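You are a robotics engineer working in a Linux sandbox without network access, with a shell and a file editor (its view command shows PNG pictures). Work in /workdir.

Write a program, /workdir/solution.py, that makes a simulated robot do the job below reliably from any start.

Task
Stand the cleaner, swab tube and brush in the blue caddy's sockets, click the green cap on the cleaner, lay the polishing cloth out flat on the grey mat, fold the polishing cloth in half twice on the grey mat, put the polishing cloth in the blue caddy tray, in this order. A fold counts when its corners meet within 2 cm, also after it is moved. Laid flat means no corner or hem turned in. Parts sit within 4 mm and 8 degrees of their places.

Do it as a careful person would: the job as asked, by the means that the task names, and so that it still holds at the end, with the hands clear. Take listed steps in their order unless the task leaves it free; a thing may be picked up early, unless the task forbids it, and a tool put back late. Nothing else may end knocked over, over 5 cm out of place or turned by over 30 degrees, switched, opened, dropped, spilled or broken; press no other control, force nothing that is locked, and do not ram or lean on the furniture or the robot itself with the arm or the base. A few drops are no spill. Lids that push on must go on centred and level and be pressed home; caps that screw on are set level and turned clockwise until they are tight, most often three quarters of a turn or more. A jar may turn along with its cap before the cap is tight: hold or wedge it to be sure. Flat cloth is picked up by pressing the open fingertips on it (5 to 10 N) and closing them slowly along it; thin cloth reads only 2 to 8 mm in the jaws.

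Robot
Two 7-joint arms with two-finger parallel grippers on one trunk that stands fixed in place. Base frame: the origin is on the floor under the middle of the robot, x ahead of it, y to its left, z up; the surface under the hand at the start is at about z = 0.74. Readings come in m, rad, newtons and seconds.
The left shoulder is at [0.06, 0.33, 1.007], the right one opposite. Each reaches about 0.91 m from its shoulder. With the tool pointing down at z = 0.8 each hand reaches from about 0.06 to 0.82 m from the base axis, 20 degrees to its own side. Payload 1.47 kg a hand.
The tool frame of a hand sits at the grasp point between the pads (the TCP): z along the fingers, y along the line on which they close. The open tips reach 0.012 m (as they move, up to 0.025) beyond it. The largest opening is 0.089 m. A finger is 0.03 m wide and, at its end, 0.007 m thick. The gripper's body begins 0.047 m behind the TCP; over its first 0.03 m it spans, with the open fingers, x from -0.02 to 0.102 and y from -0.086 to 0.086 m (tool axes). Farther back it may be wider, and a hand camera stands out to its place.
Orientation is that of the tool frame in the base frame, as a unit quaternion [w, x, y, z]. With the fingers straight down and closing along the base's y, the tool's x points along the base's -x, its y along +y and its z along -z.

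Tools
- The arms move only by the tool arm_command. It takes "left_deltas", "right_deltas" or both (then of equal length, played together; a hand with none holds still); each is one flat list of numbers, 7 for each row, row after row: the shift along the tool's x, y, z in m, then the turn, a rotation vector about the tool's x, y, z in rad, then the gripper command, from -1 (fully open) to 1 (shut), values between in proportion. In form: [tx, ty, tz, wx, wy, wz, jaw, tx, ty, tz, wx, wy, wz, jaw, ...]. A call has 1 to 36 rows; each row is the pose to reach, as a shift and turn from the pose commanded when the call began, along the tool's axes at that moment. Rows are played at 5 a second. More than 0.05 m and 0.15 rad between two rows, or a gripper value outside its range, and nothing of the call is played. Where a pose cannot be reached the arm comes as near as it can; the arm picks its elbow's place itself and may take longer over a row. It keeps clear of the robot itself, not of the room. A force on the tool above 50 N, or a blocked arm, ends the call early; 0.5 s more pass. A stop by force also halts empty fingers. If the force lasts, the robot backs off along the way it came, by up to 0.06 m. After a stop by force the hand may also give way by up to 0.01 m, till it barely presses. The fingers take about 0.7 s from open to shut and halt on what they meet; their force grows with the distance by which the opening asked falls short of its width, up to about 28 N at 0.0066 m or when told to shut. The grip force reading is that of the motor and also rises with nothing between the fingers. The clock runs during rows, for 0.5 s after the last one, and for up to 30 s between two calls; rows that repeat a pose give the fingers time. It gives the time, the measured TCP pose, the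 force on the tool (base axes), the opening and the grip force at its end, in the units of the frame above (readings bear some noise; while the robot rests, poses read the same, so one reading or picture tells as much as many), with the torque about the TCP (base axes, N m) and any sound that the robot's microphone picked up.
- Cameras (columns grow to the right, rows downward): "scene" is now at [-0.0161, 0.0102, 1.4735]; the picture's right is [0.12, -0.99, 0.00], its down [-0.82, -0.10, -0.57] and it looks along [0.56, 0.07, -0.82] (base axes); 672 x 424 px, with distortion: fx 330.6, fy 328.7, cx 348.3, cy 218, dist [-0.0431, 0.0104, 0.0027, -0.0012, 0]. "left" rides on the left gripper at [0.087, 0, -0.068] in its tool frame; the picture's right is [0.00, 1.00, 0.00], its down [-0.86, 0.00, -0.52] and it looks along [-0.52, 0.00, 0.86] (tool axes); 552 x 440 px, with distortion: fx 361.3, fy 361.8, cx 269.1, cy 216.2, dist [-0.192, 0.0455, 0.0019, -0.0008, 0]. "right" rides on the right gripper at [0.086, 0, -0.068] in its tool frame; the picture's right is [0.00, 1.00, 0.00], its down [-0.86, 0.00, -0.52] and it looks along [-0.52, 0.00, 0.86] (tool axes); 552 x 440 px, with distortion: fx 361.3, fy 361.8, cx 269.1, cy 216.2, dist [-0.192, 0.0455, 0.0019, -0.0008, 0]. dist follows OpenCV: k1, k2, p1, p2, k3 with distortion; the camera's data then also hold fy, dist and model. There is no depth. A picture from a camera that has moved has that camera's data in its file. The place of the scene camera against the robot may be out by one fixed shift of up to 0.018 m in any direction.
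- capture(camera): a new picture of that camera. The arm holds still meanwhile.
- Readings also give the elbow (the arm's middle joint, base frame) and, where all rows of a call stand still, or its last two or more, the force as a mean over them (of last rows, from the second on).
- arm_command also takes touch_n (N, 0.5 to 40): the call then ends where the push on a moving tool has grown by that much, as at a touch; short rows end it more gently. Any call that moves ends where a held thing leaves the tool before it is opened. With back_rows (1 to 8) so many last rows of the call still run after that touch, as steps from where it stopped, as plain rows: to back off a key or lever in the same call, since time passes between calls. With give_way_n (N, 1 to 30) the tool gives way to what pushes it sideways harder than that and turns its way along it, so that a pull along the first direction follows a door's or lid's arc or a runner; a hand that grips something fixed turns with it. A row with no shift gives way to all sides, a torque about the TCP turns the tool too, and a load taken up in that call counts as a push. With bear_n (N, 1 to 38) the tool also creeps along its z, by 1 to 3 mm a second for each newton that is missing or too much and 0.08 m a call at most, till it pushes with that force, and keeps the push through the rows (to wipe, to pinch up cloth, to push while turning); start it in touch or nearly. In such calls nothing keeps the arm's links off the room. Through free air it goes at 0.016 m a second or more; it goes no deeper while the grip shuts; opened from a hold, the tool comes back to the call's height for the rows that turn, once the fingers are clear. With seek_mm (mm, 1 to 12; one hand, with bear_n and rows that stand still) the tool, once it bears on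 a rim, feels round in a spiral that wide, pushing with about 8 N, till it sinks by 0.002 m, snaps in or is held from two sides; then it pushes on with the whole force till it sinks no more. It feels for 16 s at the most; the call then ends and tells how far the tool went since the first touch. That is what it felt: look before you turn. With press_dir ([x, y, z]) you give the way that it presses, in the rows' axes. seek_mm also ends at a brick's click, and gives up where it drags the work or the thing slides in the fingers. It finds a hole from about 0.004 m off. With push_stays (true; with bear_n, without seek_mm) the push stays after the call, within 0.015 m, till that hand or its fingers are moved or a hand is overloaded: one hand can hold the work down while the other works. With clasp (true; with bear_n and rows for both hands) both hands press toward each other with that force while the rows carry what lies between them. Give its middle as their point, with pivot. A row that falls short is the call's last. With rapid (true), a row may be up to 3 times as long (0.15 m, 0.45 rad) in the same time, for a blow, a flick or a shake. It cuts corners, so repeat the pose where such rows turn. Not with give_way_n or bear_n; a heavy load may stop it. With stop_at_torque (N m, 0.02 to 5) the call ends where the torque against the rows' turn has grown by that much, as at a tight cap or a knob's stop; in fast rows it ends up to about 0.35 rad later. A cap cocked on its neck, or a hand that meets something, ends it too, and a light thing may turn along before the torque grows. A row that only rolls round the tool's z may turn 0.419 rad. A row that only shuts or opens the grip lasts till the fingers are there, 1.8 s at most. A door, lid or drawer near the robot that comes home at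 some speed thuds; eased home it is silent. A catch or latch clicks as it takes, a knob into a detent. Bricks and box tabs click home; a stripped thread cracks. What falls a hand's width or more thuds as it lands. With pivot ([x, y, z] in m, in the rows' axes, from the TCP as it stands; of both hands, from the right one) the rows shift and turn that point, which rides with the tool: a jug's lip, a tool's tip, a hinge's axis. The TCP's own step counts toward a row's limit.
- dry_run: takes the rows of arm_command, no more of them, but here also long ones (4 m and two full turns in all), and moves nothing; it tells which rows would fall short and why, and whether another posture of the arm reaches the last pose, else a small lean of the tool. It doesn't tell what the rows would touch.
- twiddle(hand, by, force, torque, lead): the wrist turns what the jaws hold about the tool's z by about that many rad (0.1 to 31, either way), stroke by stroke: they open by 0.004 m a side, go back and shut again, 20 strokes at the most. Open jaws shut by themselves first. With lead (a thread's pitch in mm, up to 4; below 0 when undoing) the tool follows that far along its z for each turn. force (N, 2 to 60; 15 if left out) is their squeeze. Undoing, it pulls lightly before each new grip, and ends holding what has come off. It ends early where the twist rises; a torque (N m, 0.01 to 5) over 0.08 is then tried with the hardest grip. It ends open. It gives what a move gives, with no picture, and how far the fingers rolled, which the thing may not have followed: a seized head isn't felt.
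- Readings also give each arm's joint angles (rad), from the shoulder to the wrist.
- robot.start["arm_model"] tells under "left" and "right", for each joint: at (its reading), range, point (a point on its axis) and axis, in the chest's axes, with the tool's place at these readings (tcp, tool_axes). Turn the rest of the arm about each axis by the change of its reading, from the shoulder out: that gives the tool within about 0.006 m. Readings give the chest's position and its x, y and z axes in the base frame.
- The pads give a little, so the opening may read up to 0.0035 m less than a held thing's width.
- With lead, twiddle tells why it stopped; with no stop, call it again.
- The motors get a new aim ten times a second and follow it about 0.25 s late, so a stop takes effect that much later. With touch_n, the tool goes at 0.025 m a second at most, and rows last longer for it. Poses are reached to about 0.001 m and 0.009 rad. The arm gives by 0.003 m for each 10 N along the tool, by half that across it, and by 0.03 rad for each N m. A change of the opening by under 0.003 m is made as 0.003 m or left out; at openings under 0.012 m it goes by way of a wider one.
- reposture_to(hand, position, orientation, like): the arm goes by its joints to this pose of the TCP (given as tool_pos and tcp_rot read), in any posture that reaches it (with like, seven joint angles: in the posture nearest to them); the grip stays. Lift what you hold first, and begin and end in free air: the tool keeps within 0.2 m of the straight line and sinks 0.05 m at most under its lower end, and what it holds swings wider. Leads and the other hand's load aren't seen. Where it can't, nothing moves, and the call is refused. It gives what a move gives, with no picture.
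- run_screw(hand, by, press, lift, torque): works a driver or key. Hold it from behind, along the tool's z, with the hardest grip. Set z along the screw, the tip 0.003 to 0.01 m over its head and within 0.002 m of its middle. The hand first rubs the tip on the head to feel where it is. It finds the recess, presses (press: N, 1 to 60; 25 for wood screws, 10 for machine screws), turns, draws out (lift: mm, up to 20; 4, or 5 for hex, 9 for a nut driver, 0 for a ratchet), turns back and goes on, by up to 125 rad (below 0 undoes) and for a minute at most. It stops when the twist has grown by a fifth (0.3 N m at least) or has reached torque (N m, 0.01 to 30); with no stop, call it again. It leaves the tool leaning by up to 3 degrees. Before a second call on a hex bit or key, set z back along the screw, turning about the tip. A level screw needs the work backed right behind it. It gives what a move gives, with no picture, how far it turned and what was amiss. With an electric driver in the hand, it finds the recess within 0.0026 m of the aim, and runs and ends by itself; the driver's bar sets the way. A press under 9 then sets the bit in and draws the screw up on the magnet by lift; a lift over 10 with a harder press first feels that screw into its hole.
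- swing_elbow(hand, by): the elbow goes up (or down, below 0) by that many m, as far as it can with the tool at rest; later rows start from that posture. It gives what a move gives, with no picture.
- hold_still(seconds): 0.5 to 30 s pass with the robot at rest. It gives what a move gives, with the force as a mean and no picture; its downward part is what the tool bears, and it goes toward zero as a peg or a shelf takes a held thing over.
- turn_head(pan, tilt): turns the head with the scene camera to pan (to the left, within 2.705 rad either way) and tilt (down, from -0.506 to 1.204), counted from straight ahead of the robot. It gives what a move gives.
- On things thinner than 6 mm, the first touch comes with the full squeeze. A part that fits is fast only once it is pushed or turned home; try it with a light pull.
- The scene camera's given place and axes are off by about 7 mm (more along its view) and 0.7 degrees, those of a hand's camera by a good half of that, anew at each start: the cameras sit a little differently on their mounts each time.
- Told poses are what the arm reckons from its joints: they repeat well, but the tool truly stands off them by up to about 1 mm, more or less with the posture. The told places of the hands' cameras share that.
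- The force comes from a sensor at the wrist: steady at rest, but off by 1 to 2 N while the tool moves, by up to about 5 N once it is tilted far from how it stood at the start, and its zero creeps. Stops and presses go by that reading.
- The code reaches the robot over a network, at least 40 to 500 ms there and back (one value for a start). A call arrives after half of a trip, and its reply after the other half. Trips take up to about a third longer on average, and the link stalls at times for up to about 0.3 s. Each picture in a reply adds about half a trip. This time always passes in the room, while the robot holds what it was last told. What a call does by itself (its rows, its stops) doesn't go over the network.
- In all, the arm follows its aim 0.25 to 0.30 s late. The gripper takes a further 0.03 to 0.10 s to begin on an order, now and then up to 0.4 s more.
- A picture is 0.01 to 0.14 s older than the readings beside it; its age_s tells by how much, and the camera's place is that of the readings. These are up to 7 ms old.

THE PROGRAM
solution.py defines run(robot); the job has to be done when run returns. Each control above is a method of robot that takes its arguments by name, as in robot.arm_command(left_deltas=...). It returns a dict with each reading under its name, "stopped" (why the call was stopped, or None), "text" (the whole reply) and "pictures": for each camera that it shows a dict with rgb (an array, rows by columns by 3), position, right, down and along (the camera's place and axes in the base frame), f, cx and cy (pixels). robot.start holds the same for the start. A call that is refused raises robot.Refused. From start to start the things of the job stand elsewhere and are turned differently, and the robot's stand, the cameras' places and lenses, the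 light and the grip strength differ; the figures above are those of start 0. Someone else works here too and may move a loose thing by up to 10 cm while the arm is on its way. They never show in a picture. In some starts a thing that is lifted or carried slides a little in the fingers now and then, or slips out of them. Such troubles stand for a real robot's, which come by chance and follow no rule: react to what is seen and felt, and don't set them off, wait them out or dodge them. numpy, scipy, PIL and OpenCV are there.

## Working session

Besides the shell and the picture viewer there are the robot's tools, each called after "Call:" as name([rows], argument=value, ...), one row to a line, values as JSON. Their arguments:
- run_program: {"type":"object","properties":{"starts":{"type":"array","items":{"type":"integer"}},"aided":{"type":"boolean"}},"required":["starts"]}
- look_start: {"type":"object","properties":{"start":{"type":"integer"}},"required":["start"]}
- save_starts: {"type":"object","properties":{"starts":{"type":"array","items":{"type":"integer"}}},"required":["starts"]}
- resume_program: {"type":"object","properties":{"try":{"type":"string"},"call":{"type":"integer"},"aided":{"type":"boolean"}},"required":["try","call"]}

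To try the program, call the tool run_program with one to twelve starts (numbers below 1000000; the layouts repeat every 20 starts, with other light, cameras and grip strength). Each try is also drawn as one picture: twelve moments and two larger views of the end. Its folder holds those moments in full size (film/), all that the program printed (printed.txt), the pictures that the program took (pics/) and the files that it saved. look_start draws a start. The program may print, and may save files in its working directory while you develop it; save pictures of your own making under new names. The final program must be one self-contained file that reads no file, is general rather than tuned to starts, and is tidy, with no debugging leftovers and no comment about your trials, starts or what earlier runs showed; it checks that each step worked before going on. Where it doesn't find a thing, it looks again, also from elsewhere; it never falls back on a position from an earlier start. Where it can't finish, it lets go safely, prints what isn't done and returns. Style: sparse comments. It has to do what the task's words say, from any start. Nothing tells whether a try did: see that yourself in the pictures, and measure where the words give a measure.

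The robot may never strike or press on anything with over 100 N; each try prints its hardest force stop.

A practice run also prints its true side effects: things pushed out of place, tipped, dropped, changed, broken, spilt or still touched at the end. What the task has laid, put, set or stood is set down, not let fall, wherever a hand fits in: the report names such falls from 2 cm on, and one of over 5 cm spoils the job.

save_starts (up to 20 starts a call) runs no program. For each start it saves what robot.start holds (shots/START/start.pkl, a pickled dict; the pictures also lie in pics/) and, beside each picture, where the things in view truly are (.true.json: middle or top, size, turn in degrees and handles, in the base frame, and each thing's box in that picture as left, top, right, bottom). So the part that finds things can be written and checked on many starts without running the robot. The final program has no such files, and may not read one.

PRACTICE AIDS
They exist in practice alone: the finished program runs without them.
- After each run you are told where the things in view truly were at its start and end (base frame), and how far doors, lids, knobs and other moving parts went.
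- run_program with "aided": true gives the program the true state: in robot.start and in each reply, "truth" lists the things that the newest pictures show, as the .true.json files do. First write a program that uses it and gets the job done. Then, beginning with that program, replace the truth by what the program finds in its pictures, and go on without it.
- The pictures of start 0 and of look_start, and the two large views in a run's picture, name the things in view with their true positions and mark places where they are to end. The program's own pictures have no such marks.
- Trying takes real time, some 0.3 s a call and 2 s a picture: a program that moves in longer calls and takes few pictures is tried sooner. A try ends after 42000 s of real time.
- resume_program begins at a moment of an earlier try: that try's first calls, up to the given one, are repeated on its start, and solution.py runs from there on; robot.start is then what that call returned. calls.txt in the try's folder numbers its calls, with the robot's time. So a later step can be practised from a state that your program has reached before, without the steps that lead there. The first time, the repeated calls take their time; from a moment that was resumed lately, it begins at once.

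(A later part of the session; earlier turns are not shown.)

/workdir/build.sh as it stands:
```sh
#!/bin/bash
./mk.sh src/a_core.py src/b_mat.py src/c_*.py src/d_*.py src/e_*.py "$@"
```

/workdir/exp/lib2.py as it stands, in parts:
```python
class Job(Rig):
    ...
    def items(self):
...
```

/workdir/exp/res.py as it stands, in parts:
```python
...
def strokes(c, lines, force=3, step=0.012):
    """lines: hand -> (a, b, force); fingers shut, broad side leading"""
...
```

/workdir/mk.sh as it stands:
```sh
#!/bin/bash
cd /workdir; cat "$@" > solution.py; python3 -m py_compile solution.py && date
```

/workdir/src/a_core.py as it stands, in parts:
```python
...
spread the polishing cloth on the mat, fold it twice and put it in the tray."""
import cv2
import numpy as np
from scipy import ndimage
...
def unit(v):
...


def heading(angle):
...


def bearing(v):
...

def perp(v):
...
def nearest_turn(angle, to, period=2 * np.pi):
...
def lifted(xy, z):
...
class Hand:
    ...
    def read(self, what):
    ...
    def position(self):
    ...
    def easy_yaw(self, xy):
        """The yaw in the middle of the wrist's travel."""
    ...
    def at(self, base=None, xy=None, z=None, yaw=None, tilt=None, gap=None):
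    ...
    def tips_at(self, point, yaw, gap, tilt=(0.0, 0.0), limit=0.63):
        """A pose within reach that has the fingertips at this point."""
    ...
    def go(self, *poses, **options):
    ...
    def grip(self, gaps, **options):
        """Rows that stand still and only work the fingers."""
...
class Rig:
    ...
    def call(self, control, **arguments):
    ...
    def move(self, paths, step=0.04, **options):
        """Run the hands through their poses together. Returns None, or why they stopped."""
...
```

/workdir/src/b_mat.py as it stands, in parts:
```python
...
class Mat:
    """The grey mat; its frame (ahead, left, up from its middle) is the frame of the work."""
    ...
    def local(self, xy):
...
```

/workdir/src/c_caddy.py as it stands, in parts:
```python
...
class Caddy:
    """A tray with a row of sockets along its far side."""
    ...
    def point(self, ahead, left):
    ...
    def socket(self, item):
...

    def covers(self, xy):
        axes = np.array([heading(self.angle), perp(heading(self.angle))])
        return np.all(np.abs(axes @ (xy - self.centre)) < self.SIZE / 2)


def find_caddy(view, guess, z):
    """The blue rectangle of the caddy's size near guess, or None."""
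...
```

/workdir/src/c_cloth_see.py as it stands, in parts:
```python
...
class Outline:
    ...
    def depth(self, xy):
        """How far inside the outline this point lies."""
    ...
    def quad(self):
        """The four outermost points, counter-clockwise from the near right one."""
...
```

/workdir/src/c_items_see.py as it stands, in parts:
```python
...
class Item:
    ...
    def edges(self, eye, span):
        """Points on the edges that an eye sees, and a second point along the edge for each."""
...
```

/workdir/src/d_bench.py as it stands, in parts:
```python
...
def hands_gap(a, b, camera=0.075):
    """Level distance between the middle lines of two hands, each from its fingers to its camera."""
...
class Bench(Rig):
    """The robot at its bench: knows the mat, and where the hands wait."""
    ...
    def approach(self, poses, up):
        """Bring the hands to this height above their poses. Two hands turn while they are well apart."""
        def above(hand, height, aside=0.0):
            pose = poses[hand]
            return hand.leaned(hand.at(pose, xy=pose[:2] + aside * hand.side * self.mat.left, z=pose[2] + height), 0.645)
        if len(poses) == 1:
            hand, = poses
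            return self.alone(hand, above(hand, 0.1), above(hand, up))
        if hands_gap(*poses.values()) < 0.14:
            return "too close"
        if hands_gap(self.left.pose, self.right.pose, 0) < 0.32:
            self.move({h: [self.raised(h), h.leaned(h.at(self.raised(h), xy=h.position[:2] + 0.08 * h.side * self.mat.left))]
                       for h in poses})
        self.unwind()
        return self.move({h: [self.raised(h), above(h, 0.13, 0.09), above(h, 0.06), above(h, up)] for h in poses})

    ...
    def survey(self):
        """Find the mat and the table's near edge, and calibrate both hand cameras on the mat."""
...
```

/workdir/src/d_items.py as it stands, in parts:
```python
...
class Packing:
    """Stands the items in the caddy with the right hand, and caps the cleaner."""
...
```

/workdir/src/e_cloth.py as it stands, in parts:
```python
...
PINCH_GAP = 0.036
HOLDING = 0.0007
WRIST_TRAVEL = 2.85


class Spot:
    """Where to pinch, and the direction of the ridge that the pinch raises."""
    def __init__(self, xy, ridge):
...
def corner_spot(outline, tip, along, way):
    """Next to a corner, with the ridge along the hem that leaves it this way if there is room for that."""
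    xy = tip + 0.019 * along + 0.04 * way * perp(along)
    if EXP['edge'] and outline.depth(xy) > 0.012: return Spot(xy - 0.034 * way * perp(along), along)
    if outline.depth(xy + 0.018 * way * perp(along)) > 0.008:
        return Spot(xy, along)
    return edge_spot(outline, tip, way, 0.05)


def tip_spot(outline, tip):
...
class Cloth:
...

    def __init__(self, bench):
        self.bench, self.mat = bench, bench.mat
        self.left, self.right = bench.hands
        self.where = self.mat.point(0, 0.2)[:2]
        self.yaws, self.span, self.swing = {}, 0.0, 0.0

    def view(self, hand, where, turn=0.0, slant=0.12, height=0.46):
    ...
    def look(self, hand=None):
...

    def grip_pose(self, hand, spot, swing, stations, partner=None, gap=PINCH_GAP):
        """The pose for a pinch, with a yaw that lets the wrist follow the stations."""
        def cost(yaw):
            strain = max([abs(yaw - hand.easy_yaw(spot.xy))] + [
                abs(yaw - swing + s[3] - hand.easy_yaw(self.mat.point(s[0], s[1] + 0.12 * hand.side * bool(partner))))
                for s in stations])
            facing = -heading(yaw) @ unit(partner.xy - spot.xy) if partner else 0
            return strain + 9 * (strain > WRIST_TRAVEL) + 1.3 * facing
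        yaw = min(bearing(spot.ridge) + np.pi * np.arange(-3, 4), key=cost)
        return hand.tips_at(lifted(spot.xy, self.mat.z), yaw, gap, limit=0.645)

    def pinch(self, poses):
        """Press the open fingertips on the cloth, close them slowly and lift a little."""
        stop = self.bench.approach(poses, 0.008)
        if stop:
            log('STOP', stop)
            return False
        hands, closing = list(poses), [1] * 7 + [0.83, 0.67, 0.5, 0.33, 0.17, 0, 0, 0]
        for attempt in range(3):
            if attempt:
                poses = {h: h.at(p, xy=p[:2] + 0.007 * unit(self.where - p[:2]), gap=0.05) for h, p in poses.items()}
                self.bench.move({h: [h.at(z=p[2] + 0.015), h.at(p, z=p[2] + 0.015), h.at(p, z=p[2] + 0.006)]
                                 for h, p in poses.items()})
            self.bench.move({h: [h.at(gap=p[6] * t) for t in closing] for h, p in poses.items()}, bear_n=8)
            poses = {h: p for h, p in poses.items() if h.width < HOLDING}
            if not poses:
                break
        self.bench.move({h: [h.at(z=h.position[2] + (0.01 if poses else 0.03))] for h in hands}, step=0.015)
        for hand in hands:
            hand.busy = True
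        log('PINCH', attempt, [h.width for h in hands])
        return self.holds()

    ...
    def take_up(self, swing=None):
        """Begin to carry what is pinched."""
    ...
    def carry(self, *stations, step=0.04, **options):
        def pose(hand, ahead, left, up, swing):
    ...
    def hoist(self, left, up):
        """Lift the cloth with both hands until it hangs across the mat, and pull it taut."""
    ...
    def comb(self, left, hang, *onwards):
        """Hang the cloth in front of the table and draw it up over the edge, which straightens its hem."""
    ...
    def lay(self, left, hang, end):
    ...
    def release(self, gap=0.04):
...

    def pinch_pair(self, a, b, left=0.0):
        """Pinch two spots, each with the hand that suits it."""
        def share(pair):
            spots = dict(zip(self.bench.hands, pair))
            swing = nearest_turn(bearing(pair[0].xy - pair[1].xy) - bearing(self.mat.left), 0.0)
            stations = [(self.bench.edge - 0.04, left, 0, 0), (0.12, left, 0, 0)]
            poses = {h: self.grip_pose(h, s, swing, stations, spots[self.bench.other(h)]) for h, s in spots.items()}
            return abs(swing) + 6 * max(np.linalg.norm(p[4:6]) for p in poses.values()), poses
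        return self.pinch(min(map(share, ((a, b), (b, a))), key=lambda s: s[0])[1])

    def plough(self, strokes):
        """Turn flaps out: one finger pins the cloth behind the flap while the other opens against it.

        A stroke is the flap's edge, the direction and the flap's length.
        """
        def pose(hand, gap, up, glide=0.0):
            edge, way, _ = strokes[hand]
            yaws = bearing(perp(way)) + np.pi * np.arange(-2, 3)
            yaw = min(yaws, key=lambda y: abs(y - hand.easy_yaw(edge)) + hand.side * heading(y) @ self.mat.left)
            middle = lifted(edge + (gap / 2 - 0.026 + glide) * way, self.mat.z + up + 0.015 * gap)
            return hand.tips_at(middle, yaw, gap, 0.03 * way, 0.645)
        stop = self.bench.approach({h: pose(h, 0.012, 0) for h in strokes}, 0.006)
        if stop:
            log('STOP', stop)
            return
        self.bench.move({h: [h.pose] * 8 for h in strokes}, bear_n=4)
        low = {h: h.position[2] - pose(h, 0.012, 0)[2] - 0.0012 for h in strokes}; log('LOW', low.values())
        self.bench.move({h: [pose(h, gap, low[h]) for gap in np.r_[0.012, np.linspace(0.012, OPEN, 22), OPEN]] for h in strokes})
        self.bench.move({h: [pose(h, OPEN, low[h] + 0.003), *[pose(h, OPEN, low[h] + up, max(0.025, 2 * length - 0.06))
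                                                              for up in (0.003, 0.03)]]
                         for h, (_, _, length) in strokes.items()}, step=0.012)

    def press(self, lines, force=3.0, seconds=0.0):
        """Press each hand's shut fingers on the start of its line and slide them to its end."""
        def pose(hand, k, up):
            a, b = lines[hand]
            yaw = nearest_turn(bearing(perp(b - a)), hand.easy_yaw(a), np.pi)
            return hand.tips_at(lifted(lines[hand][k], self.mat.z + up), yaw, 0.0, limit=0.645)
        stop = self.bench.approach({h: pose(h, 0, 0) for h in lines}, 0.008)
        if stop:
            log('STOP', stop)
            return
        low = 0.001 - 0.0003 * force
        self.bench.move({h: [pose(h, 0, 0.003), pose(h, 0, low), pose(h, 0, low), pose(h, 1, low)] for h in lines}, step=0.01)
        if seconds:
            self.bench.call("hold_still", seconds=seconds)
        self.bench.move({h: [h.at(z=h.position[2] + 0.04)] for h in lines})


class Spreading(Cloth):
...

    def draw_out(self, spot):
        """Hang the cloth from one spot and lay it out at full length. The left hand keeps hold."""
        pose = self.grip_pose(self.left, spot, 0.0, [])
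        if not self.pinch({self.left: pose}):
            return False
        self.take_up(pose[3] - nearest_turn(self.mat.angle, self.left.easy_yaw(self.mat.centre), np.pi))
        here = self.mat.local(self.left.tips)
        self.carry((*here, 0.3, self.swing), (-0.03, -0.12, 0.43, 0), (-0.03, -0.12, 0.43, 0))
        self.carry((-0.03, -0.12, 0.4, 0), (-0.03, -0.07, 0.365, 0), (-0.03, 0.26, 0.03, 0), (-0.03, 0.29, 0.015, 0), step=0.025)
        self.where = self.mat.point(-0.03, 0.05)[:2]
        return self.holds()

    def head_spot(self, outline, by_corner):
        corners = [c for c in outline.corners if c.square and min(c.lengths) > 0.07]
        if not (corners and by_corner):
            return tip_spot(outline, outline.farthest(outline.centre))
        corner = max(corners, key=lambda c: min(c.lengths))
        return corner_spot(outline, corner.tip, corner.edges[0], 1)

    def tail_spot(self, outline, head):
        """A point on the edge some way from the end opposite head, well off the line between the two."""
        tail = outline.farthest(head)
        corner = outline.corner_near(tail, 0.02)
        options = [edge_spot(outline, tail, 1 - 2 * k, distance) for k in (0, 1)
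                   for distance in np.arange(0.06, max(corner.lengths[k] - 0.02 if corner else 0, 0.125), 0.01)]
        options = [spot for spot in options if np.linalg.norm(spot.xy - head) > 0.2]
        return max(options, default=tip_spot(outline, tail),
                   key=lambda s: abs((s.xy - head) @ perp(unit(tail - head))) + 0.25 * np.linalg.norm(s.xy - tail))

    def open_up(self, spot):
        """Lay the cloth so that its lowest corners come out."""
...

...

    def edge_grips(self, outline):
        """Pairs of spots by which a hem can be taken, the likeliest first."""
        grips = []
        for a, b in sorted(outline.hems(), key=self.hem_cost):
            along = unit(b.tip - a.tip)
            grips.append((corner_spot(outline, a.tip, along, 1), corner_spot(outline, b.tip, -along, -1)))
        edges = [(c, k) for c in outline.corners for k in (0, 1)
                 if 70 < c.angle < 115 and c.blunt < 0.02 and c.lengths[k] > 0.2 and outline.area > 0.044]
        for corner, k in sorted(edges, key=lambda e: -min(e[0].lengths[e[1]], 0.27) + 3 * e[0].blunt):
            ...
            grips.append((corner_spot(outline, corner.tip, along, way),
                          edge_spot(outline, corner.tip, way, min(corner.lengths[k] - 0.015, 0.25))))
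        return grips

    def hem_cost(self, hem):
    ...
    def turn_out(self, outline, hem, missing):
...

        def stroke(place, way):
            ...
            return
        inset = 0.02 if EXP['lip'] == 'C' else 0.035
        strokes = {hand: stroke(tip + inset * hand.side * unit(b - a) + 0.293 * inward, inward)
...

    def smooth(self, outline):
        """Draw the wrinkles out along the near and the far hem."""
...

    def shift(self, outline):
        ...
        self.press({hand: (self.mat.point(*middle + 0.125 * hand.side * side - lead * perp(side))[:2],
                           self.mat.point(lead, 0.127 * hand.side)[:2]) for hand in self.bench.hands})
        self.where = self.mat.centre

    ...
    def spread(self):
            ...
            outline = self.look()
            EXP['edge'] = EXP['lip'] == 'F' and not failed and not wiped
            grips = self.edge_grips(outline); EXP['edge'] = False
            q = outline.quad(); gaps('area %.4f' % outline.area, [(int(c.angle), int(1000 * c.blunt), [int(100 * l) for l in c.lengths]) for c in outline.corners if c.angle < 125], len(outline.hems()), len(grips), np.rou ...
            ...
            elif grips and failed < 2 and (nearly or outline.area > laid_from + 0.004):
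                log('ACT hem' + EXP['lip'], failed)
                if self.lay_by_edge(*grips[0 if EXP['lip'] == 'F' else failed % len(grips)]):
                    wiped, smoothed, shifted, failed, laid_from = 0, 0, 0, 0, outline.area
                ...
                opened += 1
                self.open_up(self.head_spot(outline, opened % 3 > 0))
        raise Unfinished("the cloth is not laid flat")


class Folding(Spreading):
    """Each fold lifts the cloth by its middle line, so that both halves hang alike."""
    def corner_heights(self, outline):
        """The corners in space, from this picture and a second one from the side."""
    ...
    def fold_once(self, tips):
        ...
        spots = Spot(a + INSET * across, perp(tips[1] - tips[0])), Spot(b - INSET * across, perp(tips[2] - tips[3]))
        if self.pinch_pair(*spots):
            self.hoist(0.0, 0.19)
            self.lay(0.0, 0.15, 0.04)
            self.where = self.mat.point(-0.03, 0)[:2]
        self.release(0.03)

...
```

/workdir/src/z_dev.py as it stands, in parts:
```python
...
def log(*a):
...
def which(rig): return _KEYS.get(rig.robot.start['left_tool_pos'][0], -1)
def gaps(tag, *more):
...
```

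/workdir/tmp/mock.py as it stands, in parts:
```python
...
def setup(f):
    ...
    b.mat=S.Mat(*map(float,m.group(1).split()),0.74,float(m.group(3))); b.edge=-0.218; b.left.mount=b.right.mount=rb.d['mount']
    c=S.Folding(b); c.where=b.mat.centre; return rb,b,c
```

```bash
cd /workdir && cp src/e_cloth.py exp/e_cloth_v2.py && python - <<'EOF'
import re
s=open('src/e_cloth.py').read()
def sub(a,b,n=1):
    global s
    assert s.count(a)>=1,a
    s=s.replace(a,b)
def cut(a,b,new):
    global s
    i=s.index(a); j=s.index(b,i); s=s[:i]+new+s[j:]
sub("    if EXP['edge'] and outline.depth(xy) > 0.012: return Spot(xy - 0.034 * way * perp(along), along)\n","")
sub("WRIST_TRAVEL = 2.85\n","WRIST_TRAVEL = 2.85\nWORK_LINE = 0.015\n")
sub("""    def __init__(self, bench):
        self.bench, self.mat = bench, bench.mat
""","""    def __init__(self, bench, caddy):
        self.bench, self.mat, self.caddy = bench, bench.mat, caddy
""")
cut("    def grip_pose(","    def pinch(",'''    def is_clear(self, xy, yaw):
        """Whether a hand down on the table keeps off the wall, the caddy and what stands in it."""
        body = xy + np.array([[0, 0.06], [0, -0.06], [-0.04, 0], [-0.08, 0]]) @ [heading(yaw), perp(heading(yaw))]
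        tall = np.array([self.caddy.socket(item) for item in Packing.ORDER])
        return (self.mat.local(xy)[0] < 0.22 and not self.caddy.covers(xy, 0.035)
                and np.linalg.norm(body[:, None] - tall, axis=-1).min() > 0.052)

    def yaws_for(self, routes):
        """Starting yaws that suit the wrists and keep the hands clear, or None.

        A hand's route is a list of places, each with a yaw that is good up to half turns.
        """
        def options(hand):
            route = routes[hand]
            for turn in np.pi * np.arange(-3, 4):
                strain = max(abs(yaw + turn - hand.easy_yaw(xy)) for xy, yaw in route)
                if strain < WRIST_TRAVEL and all(self.is_clear(xy, yaw + turn) for xy, yaw in route):
                    yield strain, np.r_[route[0][0], self.mat.z, route[0][1] + turn]
        choices = []
        for choice in itertools.product(*map(options, routes)):
            strains, poses = zip(*choice)
            pair = poses + tuple(hand.pose for hand in self.bench.hands if hand.busy)
            apart = hands_gap(*pair) if len(pair) > 1 else 1.0
            if apart > 0.14:
                choices.append((sum(strains) - 17 * apart, [pose[3] for pose in poses]))
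        return dict(zip(routes, min(choices)[1])) if choices else None

    def grips(self, spots, ends=None, swing=0.0, gap=PINCH_GAP):
        """Poses on the spots from which the hands can go through their ends, turned back by swing, or None."""
        yaws = self.yaws_for({hand: [(spot.xy, bearing(spot.ridge))] + [
            (self.mat.point(*end)[:2], bearing(spot.ridge) - swing) for end in (ends[hand] if ends else ())]
            for hand, spot in spots.items()})
        return yaws and {hand: hand.tips_at(lifted(spot.xy, self.mat.z), yaws[hand], gap, limit=0.645)
                         for hand, spot in spots.items()}

    def pair_grips(self, a, b):
        """Poses on two spots, each for the hand that suits it, or None."""
        ends = {hand: [(ahead, WORK_LINE + 0.125 * hand.side) for ahead in (self.bench.edge - 0.04, 0.07)]
                for hand in self.bench.hands}
        choices = []
        for left, right in ((a, b), (b, a)):
            swing = nearest_turn(bearing(left.xy - right.xy) - bearing(self.mat.left), 0.0)
            poses = self.grips({self.left: left, self.right: right}, ends, swing)
            if poses and abs(swing) < 1.9:
                choices.append((abs(swing) + 6 * max(np.linalg.norm(p[4:6]) for p in poses.values()), poses))
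        return min(choices, key=lambda choice: choice[0])[1] if choices else None

''')
sub('''        stop = self.bench.approach(poses, 0.008)
        if stop:
            log('STOP', stop)
            return False
''','''        if not poses or self.bench.approach(poses, 0.008):
            log('STOP', 'pinch', bool(poses))
            return False
''')
cut("    def pinch_pair(","    def plough(","")
cut("        def pose(hand, gap, up, glide=0.0):","        self.bench.move({h: [h.pose] * 8",'''        def pose(hand, gap, up, glide=0.0):
            edge, way, _ = strokes[hand]
            middle = lifted(edge + (gap / 2 - 0.026 + glide) * way, self.mat.z + up + 0.015 * gap)
            return hand.tips_at(middle, yaws[hand], gap, 0.03 * way, 0.645)
        yaws = self.yaws_for({hand: [(edge + run * way, bearing(perp(way))) for run in (-0.02, 2 * length - 0.03)]
                              for hand, (edge, way, length) in strokes.items()})
        if not yaws or self.bench.approach({h: pose(h, 0.012, 0) for h in strokes}, 0.006):
            log('STOP', 'plough', yaws)
            return
''')
cut("        def pose(hand, k, up):","        low = 0.001",'''        def pose(hand, k, up):
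            return hand.tips_at(lifted(lines[hand][k], self.mat.z + up), yaws[hand], 0.0, limit=0.645)
        yaws = self.yaws_for({hand: [(xy, self.mat.angle + np.pi / 2) for xy in line] for hand, line in lines.items()})
        if not yaws or self.bench.approach({h: pose(h, 0, 0) for h in lines}, 0.008):
            log('STOP', 'press', yaws)
            return
''')
cut("    def draw_out(","        here = self.mat.local(self.left.tips)",'''    def draw_out(self, grip):
        """Hang the cloth from one spot and lay it out at full length. The left hand keeps hold."""
        if not self.pinch(grip):
            return False
        self.take_up(self.left.pose[3] - nearest_turn(self.mat.angle, self.left.easy_yaw(self.mat.centre), np.pi))
''')
cut("    def head_spot(","    def tail_spot(",'''    def head_grips(self, outline, by_corner):
        """Poses in which the left hand can take the cloth by an end, the likeliest first."""
        corners = [c for c in outline.corners if c.square and min(c.lengths) > 0.07 and by_corner]
        spots = [corner_spot(outline, c.tip, c.edges[0], 1) for c in sorted(corners, key=lambda c: -min(c.lengths))]
        tips = sorted(outline.ring[::10], key=lambda tip: -np.linalg.norm(tip - outline.centre))
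        grips = [self.grips({self.left: spot}) for spot in spots + [tip_spot(outline, tip) for tip in tips]]
        return [grip for grip in grips if grip and np.linalg.norm(grip[self.left][4:6]) < 0.1]

''')
cut("    def open_up(","    def edge_grips(",'''    def open_up(self, grip):
        """Lay the cloth so that its lowest corners come out."""
        if self.draw_out(grip):
            outline = self.view(self.right, self.mat.point(-0.02, 0.0)[:2]); log('SEE tail')
            ends = {self.right: [(ahead, -0.09) for ahead in (self.bench.edge - 0.04, 0.1)]}
            if outline.corners and self.pinch(self.grips({self.right: self.tail_spot(outline, self.left.tips[:2])}, ends)):
                self.hoist(0.04, 0.33)
                self.lay(0.04, 0.26, 0.1)
                self.where = self.mat.point(0.0, 0.04)[:2]
        self.release()

    def lay_by_edge(self, grips):
        """Hang the cloth from two spots on one hem and lay it on the mat. Returns whether they were taken."""
        taken = self.pinch(grips)
        if taken:
            self.hoist(WORK_LINE, 0.31)
            self.lay(WORK_LINE, 0.27, 0.068)
            self.where = self.mat.point(-0.03, WORK_LINE)[:2]
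        self.release()
        return taken

''')
sub('''"""Pairs of spots by which a hem can be taken, the likeliest first."""
        grips = []''','''"""Poses in which both hands can take a hem, the likeliest first."""
        pairs = []''')
sub("grips.append((corner_spot","pairs.append((corner_spot")
sub(" and c.lengths[k] > 0.2 and outline.area > 0.044]"," and c.lengths[k] > 0.2]")
sub("""min(corner.lengths[k] - 0.015, 0.25))))
        return grips
""","""min(corner.lengths[k] - 0.015, 0.25))))
        return [grips for grips in itertools.starmap(self.pair_grips, pairs) if grips and outline.area > 0.045]
""")
cut("        inset = 0.02 if EXP","    def smooth(",'''        log('LIP')
        self.plough({hand: stroke(tip + 0.035 * hand.side * unit(b - a) + 0.293 * inward, inward)
                     for hand, tip in zip(self.bench.hands, (a, b))})

''')
sub("self.mat.point(lead, 0.127 * hand.side)[:2])","self.mat.point(lead, WORK_LINE + 0.127 * hand.side)[:2])")
sub("            EXP['edge'] = EXP['lip'] == 'F' and not failed and not wiped\n","")
sub("; EXP['edge'] = False","")
sub("log('ACT hem' + EXP['lip'], failed)","log('ACT hem', failed)")
sub("self.lay_by_edge(*grips[0 if EXP['lip'] == 'F' else failed % len(grips)])","self.lay_by_edge(grips[failed % len(grips)])")
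sub("""                self.open_up(self.head_spot(outline, opened % 3 > 0))
""","""                heads = self.head_grips(outline, opened % 3 > 0)
                if not heads:
                    break
                self.open_up(heads[0])
""")
sub("""        if self.pinch_pair(*spots):
            self.hoist(0.0, 0.19)
            self.lay(0.0, 0.15, 0.04)
            self.where = self.mat.point(-0.03, 0)[:2]""","""        if self.pinch(self.pair_grips(*spots)):
            self.hoist(WORK_LINE, 0.19)
            self.lay(WORK_LINE, 0.15, 0.04)
            self.where = self.mat.point(-0.03, WORK_LINE)[:2]""")
sub("INSET","0.02")
open('src/e_cloth.py','w').write(s)
s=open('src/d_bench.py').read()
sub('''        if hands_gap(*poses.values()) < 0.14:
            return "too close"
''','')
sub("above(h, 0.13, 0.09), above(h, 0.06), above(h, up)","above(h, 0.13, 0.09), above(h, 0.12), above(h, up)")
sub("above(hand, 0.1), above(hand, up)","above(hand, 0.13), above(hand, up)")
open('src/d_bench.py','w').write(s)
s=open('src/c_caddy.py').read()
sub("def covers(self, xy):","def covers(self, xy, margin=0.0):"); sub("< self.SIZE / 2)","< self.SIZE / 2 + margin)")
open('src/c_caddy.py','w').write(s)
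s=open('src/a_core.py').read()
sub("import cv2\n","import itertools\n\nimport cv2\n")
open('src/a_core.py','w').write(s)
EOF
grep -n "covers" src/*.py
cat > exp/f2.py <<'EOF'
def chk(c, tag, *more):
    c.bench.call('capture', camera='scene'); t = TRUTH.get('polishing cloth')
    gaps('chk' + tag, *more)
    if t: log('LOC', tag, np.round(1000 * c.mat.local(np.array(t['own_corners']))).astype(int).tolist())
def seen(c, tag):
    o = c.look(); q = o.quad(); gaps('%s %.4f' % (tag, o.area), np.round(1000 * np.linalg.norm(q - np.roll(q, 1, 0), axis=1)))
    t = TRUTH.get('polishing cloth')
    if t: log('LOC', tag, np.round(1000 * c.mat.local(np.array(t['own_corners']))).astype(int).tolist())
    return o
def arc_lay(c):
    yaw = c.left.pose[3]; q = -np.pi / 2
    c.take_up(yaw - c.mat.angle - np.pi + q)
    c.carry((*c.mat.local(c.left.tips), 0.165, c.swing), step=0.025)
    arc = [(-0.13 + 0.135 * np.sin(t), 0.03 + 0.14 * np.cos(t), 0.06 - 0.012 * t, -t) for t in np.linspace(0, np.pi / 2, 7)]
    c.comb(0.17, 0.15, *arc, (0.005, -0.08, 0.015, q), (0.005, -0.11, 0.008, q))
    log('PINCH', 'end', [c.left.width]); c.where = c.mat.point(0, -0.05)[:2]; c.release(0.03)
def frame(o):
    t = o.quad(); out = unit(perp(t[0] + t[1] - t[2] - t[3]))
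    return t, out, nearest_turn(bearing(out), np.pi, np.pi)
def t2(c, o, h=0.07, inset=0.017):
    t, out, yaw = frame(o); H = c.left; z = c.mat.z
    c.pinch({H: H.tips_at(lifted((t[1] + t[2]) / 2 - inset * out, z), yaw, 0.04)})
    H.go(H.at(z=z + 0.025 + h), step=0.015); chk(c, 'tent', H.width)
    H.go(H.at(z=z + 0.025 + h - 0.012), step=0.01); c.release(0.05)
    o = seen(c, 'fold-tent'); t, out, yaw = frame(o)
    P = lambda gap, up: H.tips_at(lifted(t.mean(0), z + up), yaw, gap)
    c.bench.approach({H: P(0.075, 0)}, 0.012)
    H.go(P(0.075, 0.008), *[P(g, 0.005) for g in np.r_[np.linspace(0.065, 0, 12), 0, 0, 0]])
    H.go(H.at(z=H.position[2] + 0.03), step=0.015); H.busy = True; log('PINCH', 'mid', [H.width]); chk(c, 'mid')
    arc_lay(c)
def t5(c, o, inset=0.04, force=8, gap=0.036):
    t, out, yaw = frame(o); H = c.left
    xy = t.mean(0) if inset is None else (t[1] + t[2]) / 2 - inset * out
    p = H.tips_at(lifted(xy, c.mat.z), yaw, gap); c.bench.approach({H: p}, 0.008)
    H.go(*[H.at(gap=gap * k) for k in [1] * 9 + [0.83, 0.67, 0.5, 0.33, 0.17, 0, 0, 0]], bear_n=force); chk(c, 'shut', H.width)
    H.go(H.at(z=H.position[2] + 0.03), step=0.015); H.busy = True; log('PINCH', 'mid', [H.width]); chk(c, 'mid')
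    arc_lay(c)
def t4(c, o, high=0.07, lean=0.5, f=0.028, over=0.008):
    t = o.quad(); H = c.right; z = c.mat.z
    edge, goal = (t[0] + t[1]) / 2, (t[2] + t[3]) / 2; out = -perp(unit(t[1] - t[0])); out2 = perp(unit(t[2] - t[3]))
    yaw = nearest_turn(bearing(perp(out)), -np.pi, np.pi); yaw2 = nearest_turn(bearing(perp(out2)), -np.pi, np.pi)
    P = lambda gap, up: H.tips_at(lifted(edge + (0.004 - PINCH_GAP + gap / 2) * out, z + up), yaw, gap, -0.08 * out, 0.645)
    c.bench.approach({H: P(PINCH_GAP, 0)}, 0.008); H.grip([PINCH_GAP] * 7, bear_n=8); low = H.tips[2] - z - 0.002
    H.go(*[P(g, low) for g in np.r_[np.linspace(PINCH_GAP, 0, 9), 0, 0]]); H.busy = True
    a, b = edge - 0.032 * out, goal - f * out2
    Q = lambda s, up, gap=0.0, d=0.0: H.tips_at(lifted(a + s * (b - a) + d * out2, z + up), yaw + s * (yaw2 - yaw), gap, -(0.08 + s * (lean - 0.08)) * out2, 0.645)
    H.go(Q(0.04, 0.025), step=0.015); log('PINCH', 'scoop', [H.width]); chk(c, 'scoop'); H.look()
    H.go(Q(0.2, 0.8 * high), Q(0.5, high), Q(0.8, 0.8 * high), Q(1, 0.03, 0, over), step=0.025); chk(c, 'over', H.width)
    H.go(Q(1, 0.015, 0, over), Q(1, 0.008), step=0.008); chk(c, 'down', H.width)
    H.go(*[Q(1, 0.008 + 0.25 * g, g) for g in (0.008, 0.016, 0.024, 0.024)], Q(1, 0.06, 0.024, 0.02)); H.busy = False
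    c.where = c.mat.point(-0.03, 0.08)[:2]; seen(c, 'fold-loose')
    P2 = lambda d, up: H.tips_at(lifted(goal + d * out2, z + up), yaw2, 0.0)
    c.bench.approach({H: P2(-0.04, 0)}, 0.04); H.go(P2(-0.012, 0.008), P2(-0.008, 0.002), step=0.008); c.bench.call('hold_still', seconds=5); H.go(P2(-0.008, 0.05))
def dry(c):
    m = c.mat
    for span in (0.16, 0.13, 0.11):
        for lean in (0, 0.1):
            L, R = [h.tips_at(m.point(0, h.side * span / 2, 0.16), h.side * 1.5 * np.pi, 0.036, -h.side * lean * m.left) for h in (c.left, c.right)]
            if span == 0.16 and not lean: c.bench.approach({h: h.tips_at(m.point(0, h.side * 0.1, 0.05), h.side * 1.5 * np.pi, 0.036) for h in (c.left, c.right)}, 0.11)
            log('DRY', span, lean, c.bench.move({c.left: [L], c.right: [R]}, step=0.005, touch_n=6), c.left.tips - c.right.tips, c.bench.state['text'][-200:].replace('\n', ' '))
EOF
cat > exp/e21.py <<'EOF'
BUDGET = 3000
ORDER = [1, 2, 3, 5, 9, 12, 13, 14, 16, 18, 19, 0]
TRIALS = [('t2', t2, {}), ('t4', t4, {}), ('t2low', t2, dict(h=0.05)), ('t4flat', t4, dict(lean=0.2, high=0.1)), ('t5', t5, {}), ('t10', t5, dict(inset=None, force=22))]
def run(robot):
    j = Bench(robot)
    try:
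        n = ORDER.index(which(j)) if which(j) in ORDER else 1
        j.survey(); c = Folding(j, Packing(j).find_caddy())
        if n == 0: dry(c)
        for k in (n, n + 3):
            o = c.spread(); P = c.corner_heights(o); gaps('stereo', np.round(P * 1000))
            c.fold_once(P[:, :2]); o = seen(c, 'fold1')
            name, f, kw = TRIALS[k % 6]; log('ACT', name); f(c, o, **kw); o = seen(c, 'fold2')
            if _tm.time() - _T0 > BUDGET - 600: break
            tip = o.quad()[3]; c.open_up(c.grips({c.left: corner_spot(o, tip, unit(o.quad()[0] - tip), 1)}))
    except Exception:
        import traceback; log(traceback.format_exc())
EOF
./build.sh src/z_dev.py exp/f2.py exp/e21.py
sed -i 's/c=S.Folding(b);/c=S.Folding(b,S.Caddy(b.mat.point(.033,-.305)[:2],0.0));/' tmp/mock.py
cat > tmp/m1.py <<'EOF'
from mock import *
import time
for f in ('021_start12/v177','021_start18/v141','021_start9/v141','021_start18/v131','021_start2/v126','021_start9/v157','021_start1/v156','022_start9/v130','022_start19/v133','022_start3/v161','022_start9/v229','022_start9/v167','022_start5/v139','022_start9/v108','022_start16/v127'):
    rb,b,c=setup('/workdir/runs/%s_left.pkl'%f); t=time.time()
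    n=[0]; look=c.look
    def lk(*a):
        n[0]+=1
        if n[0]>1: raise StopIteration
        return look(*a)
    c.look=lk; S._LOG=open('log.txt','w')
    try: c.spread()
    except StopIteration: pass
    print(f,'gap %.3f rows %d t %.1f'%(rb.mingap,rb.rows,time.time()-t),[l.split(']')[1].strip()[:20] for l in open('log.txt') if 'ACT' in l or 'STOP' in l])
for name,f,kw in S.TRIALS:
    rb,b,c=setup('/workdir/runs/021_start9/v174_left.pkl'); o=c.look(); f(c,o,**kw); print(name,rb.mingap)
S.dry(c)
rb,b,c=setup('/workdir/runs/022_start1/v185_left.pkl'); o=c.look(); c.fold_once(o.quad()); print(rb.mingap,rb.rows)
EOF
cd tmp && python m1.py
```

```text
src/c_caddy.py:28:    def covers(self, xy, margin=0.0):
src/e_cloth.py:73:        return (self.mat.local(xy)[0] < 0.22 and not self.caddy.covers(xy, 0.035)
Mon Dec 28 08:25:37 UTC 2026
021_start12/v177 gap 0.217 rows 65 t 0.2 ['ACT wipe [array([0.7']
021_start18/v141 gap 0.150 rows 60 t 0.2 ['ACT wipe [array([0.8']
021_start9/v141 gap 0.357 rows 59 t 0.1 ['ACT wipe [array([0.6']
021_start18/v131 gap 0.132 rows 95 t 0.1 ['ACT hem 0']
021_start2/v126 gap 0.141 rows 98 t 0.1 ['ACT hem 0']
021_start9/v157 gap 0.176 rows 37 t 0.2 ['ACT shift']
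021_start1/v156 gap 0.237 rows 184 t 0.3 ['ACT open']
022_start9/v130 gap 0.211 rows 170 t 0.3 ['ACT open']
022_start19/v133 gap 0.243 rows 171 t 0.3 ['ACT open']
022_start3/v161 gap 0.335 rows 64 t 0.3 ['ACT wipe [array([0.5']
022_start9/v229 gap 0.361 rows 10 t 0.2 ['ACT wipe [array([0.7', 'STOP plough None']
022_start9/v167 gap 0.250 rows 36 t 0.1 ['ACT shift']
022_start5/v139 gap 0.147 rows 80 t 0.1 ['ACT smooth']
022_start9/v108 gap 0.278 rows 107 t 0.3 ['ACT open', 'STOP pinch False']
022_start16/v127 gap 0.244 rows 97 t 0.1 ['ACT hem 0']
t2 0.33826490161363826
t4 0.22815308671095233
t2low 0.33826490161363826
t4flat 0.24090723000698272
t5 0.33826490161363826
t10 0.33826490161363826
0.24037842018648214 104
```

```bash
cd /workdir && grep -A1 "MAT" runs/022_start1/log.txt | head -2 | cut -c1-300; sed -n '194,197p' runs/022_start1/calls.txt | cut -c1-150; grep "^\[195\]" runs/022_start1/log.txt | cut -c1-150; head -3 runs/022_start1/calls.txt | cut -c1-200; grep -h CADDY runs/022_start1/log.txt | tail -1
```

```text
[21] MAT [ 0.5202 -0.0108] 0.7403004409942671 0.00019041951627597295 [-0.0003  0.0024 -0.0015  0.0017  0.0006  0.0034] [-0.0004  0.0004 -0.001  -0.0046 -0.0046 -0.0018] -0.21900000000000003 [np.float64(-0.21900000000000003), np.float64(-0.21900000000000003), np.float64(-0.21900000000000003), np.floa
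[22]   . l t57 r133 [0.379 0.368 1.02  2.7   0.003 0.003 0.089] w 0.0888 F [0.2 0.2 0.4]   
194 533.1 s arm_command
195 533.3 s capture
196 537.1 s arm_command
197 546.6 s arm_command
[195]   pic left [[0.421, -0.158, 0.741], [0.42, -0.149, 0.742], [0.424, 0.137, 0.747], [0.424, 0.136, 0.741]] 0.5 0.749
[195] SEE fold1 0.0439 0.5 [294.   9. 286.   6.] [295. 285.] z [1. 2. 7. 1.] [294. 139. 294. 146.]
1 5.8 s arm_command
2 11.2 s arm_command
3 11.4 s capture
[208] CADDY [ 0.5458 -0.3062] -0.026179938779914945 [0.548, -0.306, 0.756]
```

```bash
cd /workdir && cat > exp/rs.py <<'EOF'
def resumed(robot, mat, ml, mr, edge, caddy=None):
    j = Bench(robot); j.mat = Mat(*mat); j.left.mount, j.right.mount = np.array(ml), np.array(mr); j.edge = edge
    c = Folding(j, Caddy(j.mat.point(0.033, -0.305)[:2] if caddy is None else np.array(caddy[:2]), 0.0 if caddy is None else caddy[2])); c.where = j.mat.centre
    return c
S1 = ((0.5202, -0.0108, 0.7403, 0.0002), [-0.0003, 0.0024, -0.0015, 0.0017, 0.0006, 0.0034], [-0.0004, 0.0004, -0.001, -0.0046, -0.0046, -0.0018], -0.219, (0.5458, -0.3062, -0.026))
def guarded(f):
    def run(robot):
        try: f(robot)
        except Exception:
            import traceback; log(traceback.format_exc())
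    return run
EOF
cat >> exp/e21.py <<'EOF'
_batch = run
@guarded
def run(robot):
    if robot.start['time'] < 1: return _batch(robot)
    c = resumed(robot, *S1); o = seen(c, 'fold1'); t2(c, o); seen(c, 'fold2')
EOF
./build.sh src/z_dev.py exp/f2.py exp/rs.py exp/e21.py
```

```text
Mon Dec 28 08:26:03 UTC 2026
```

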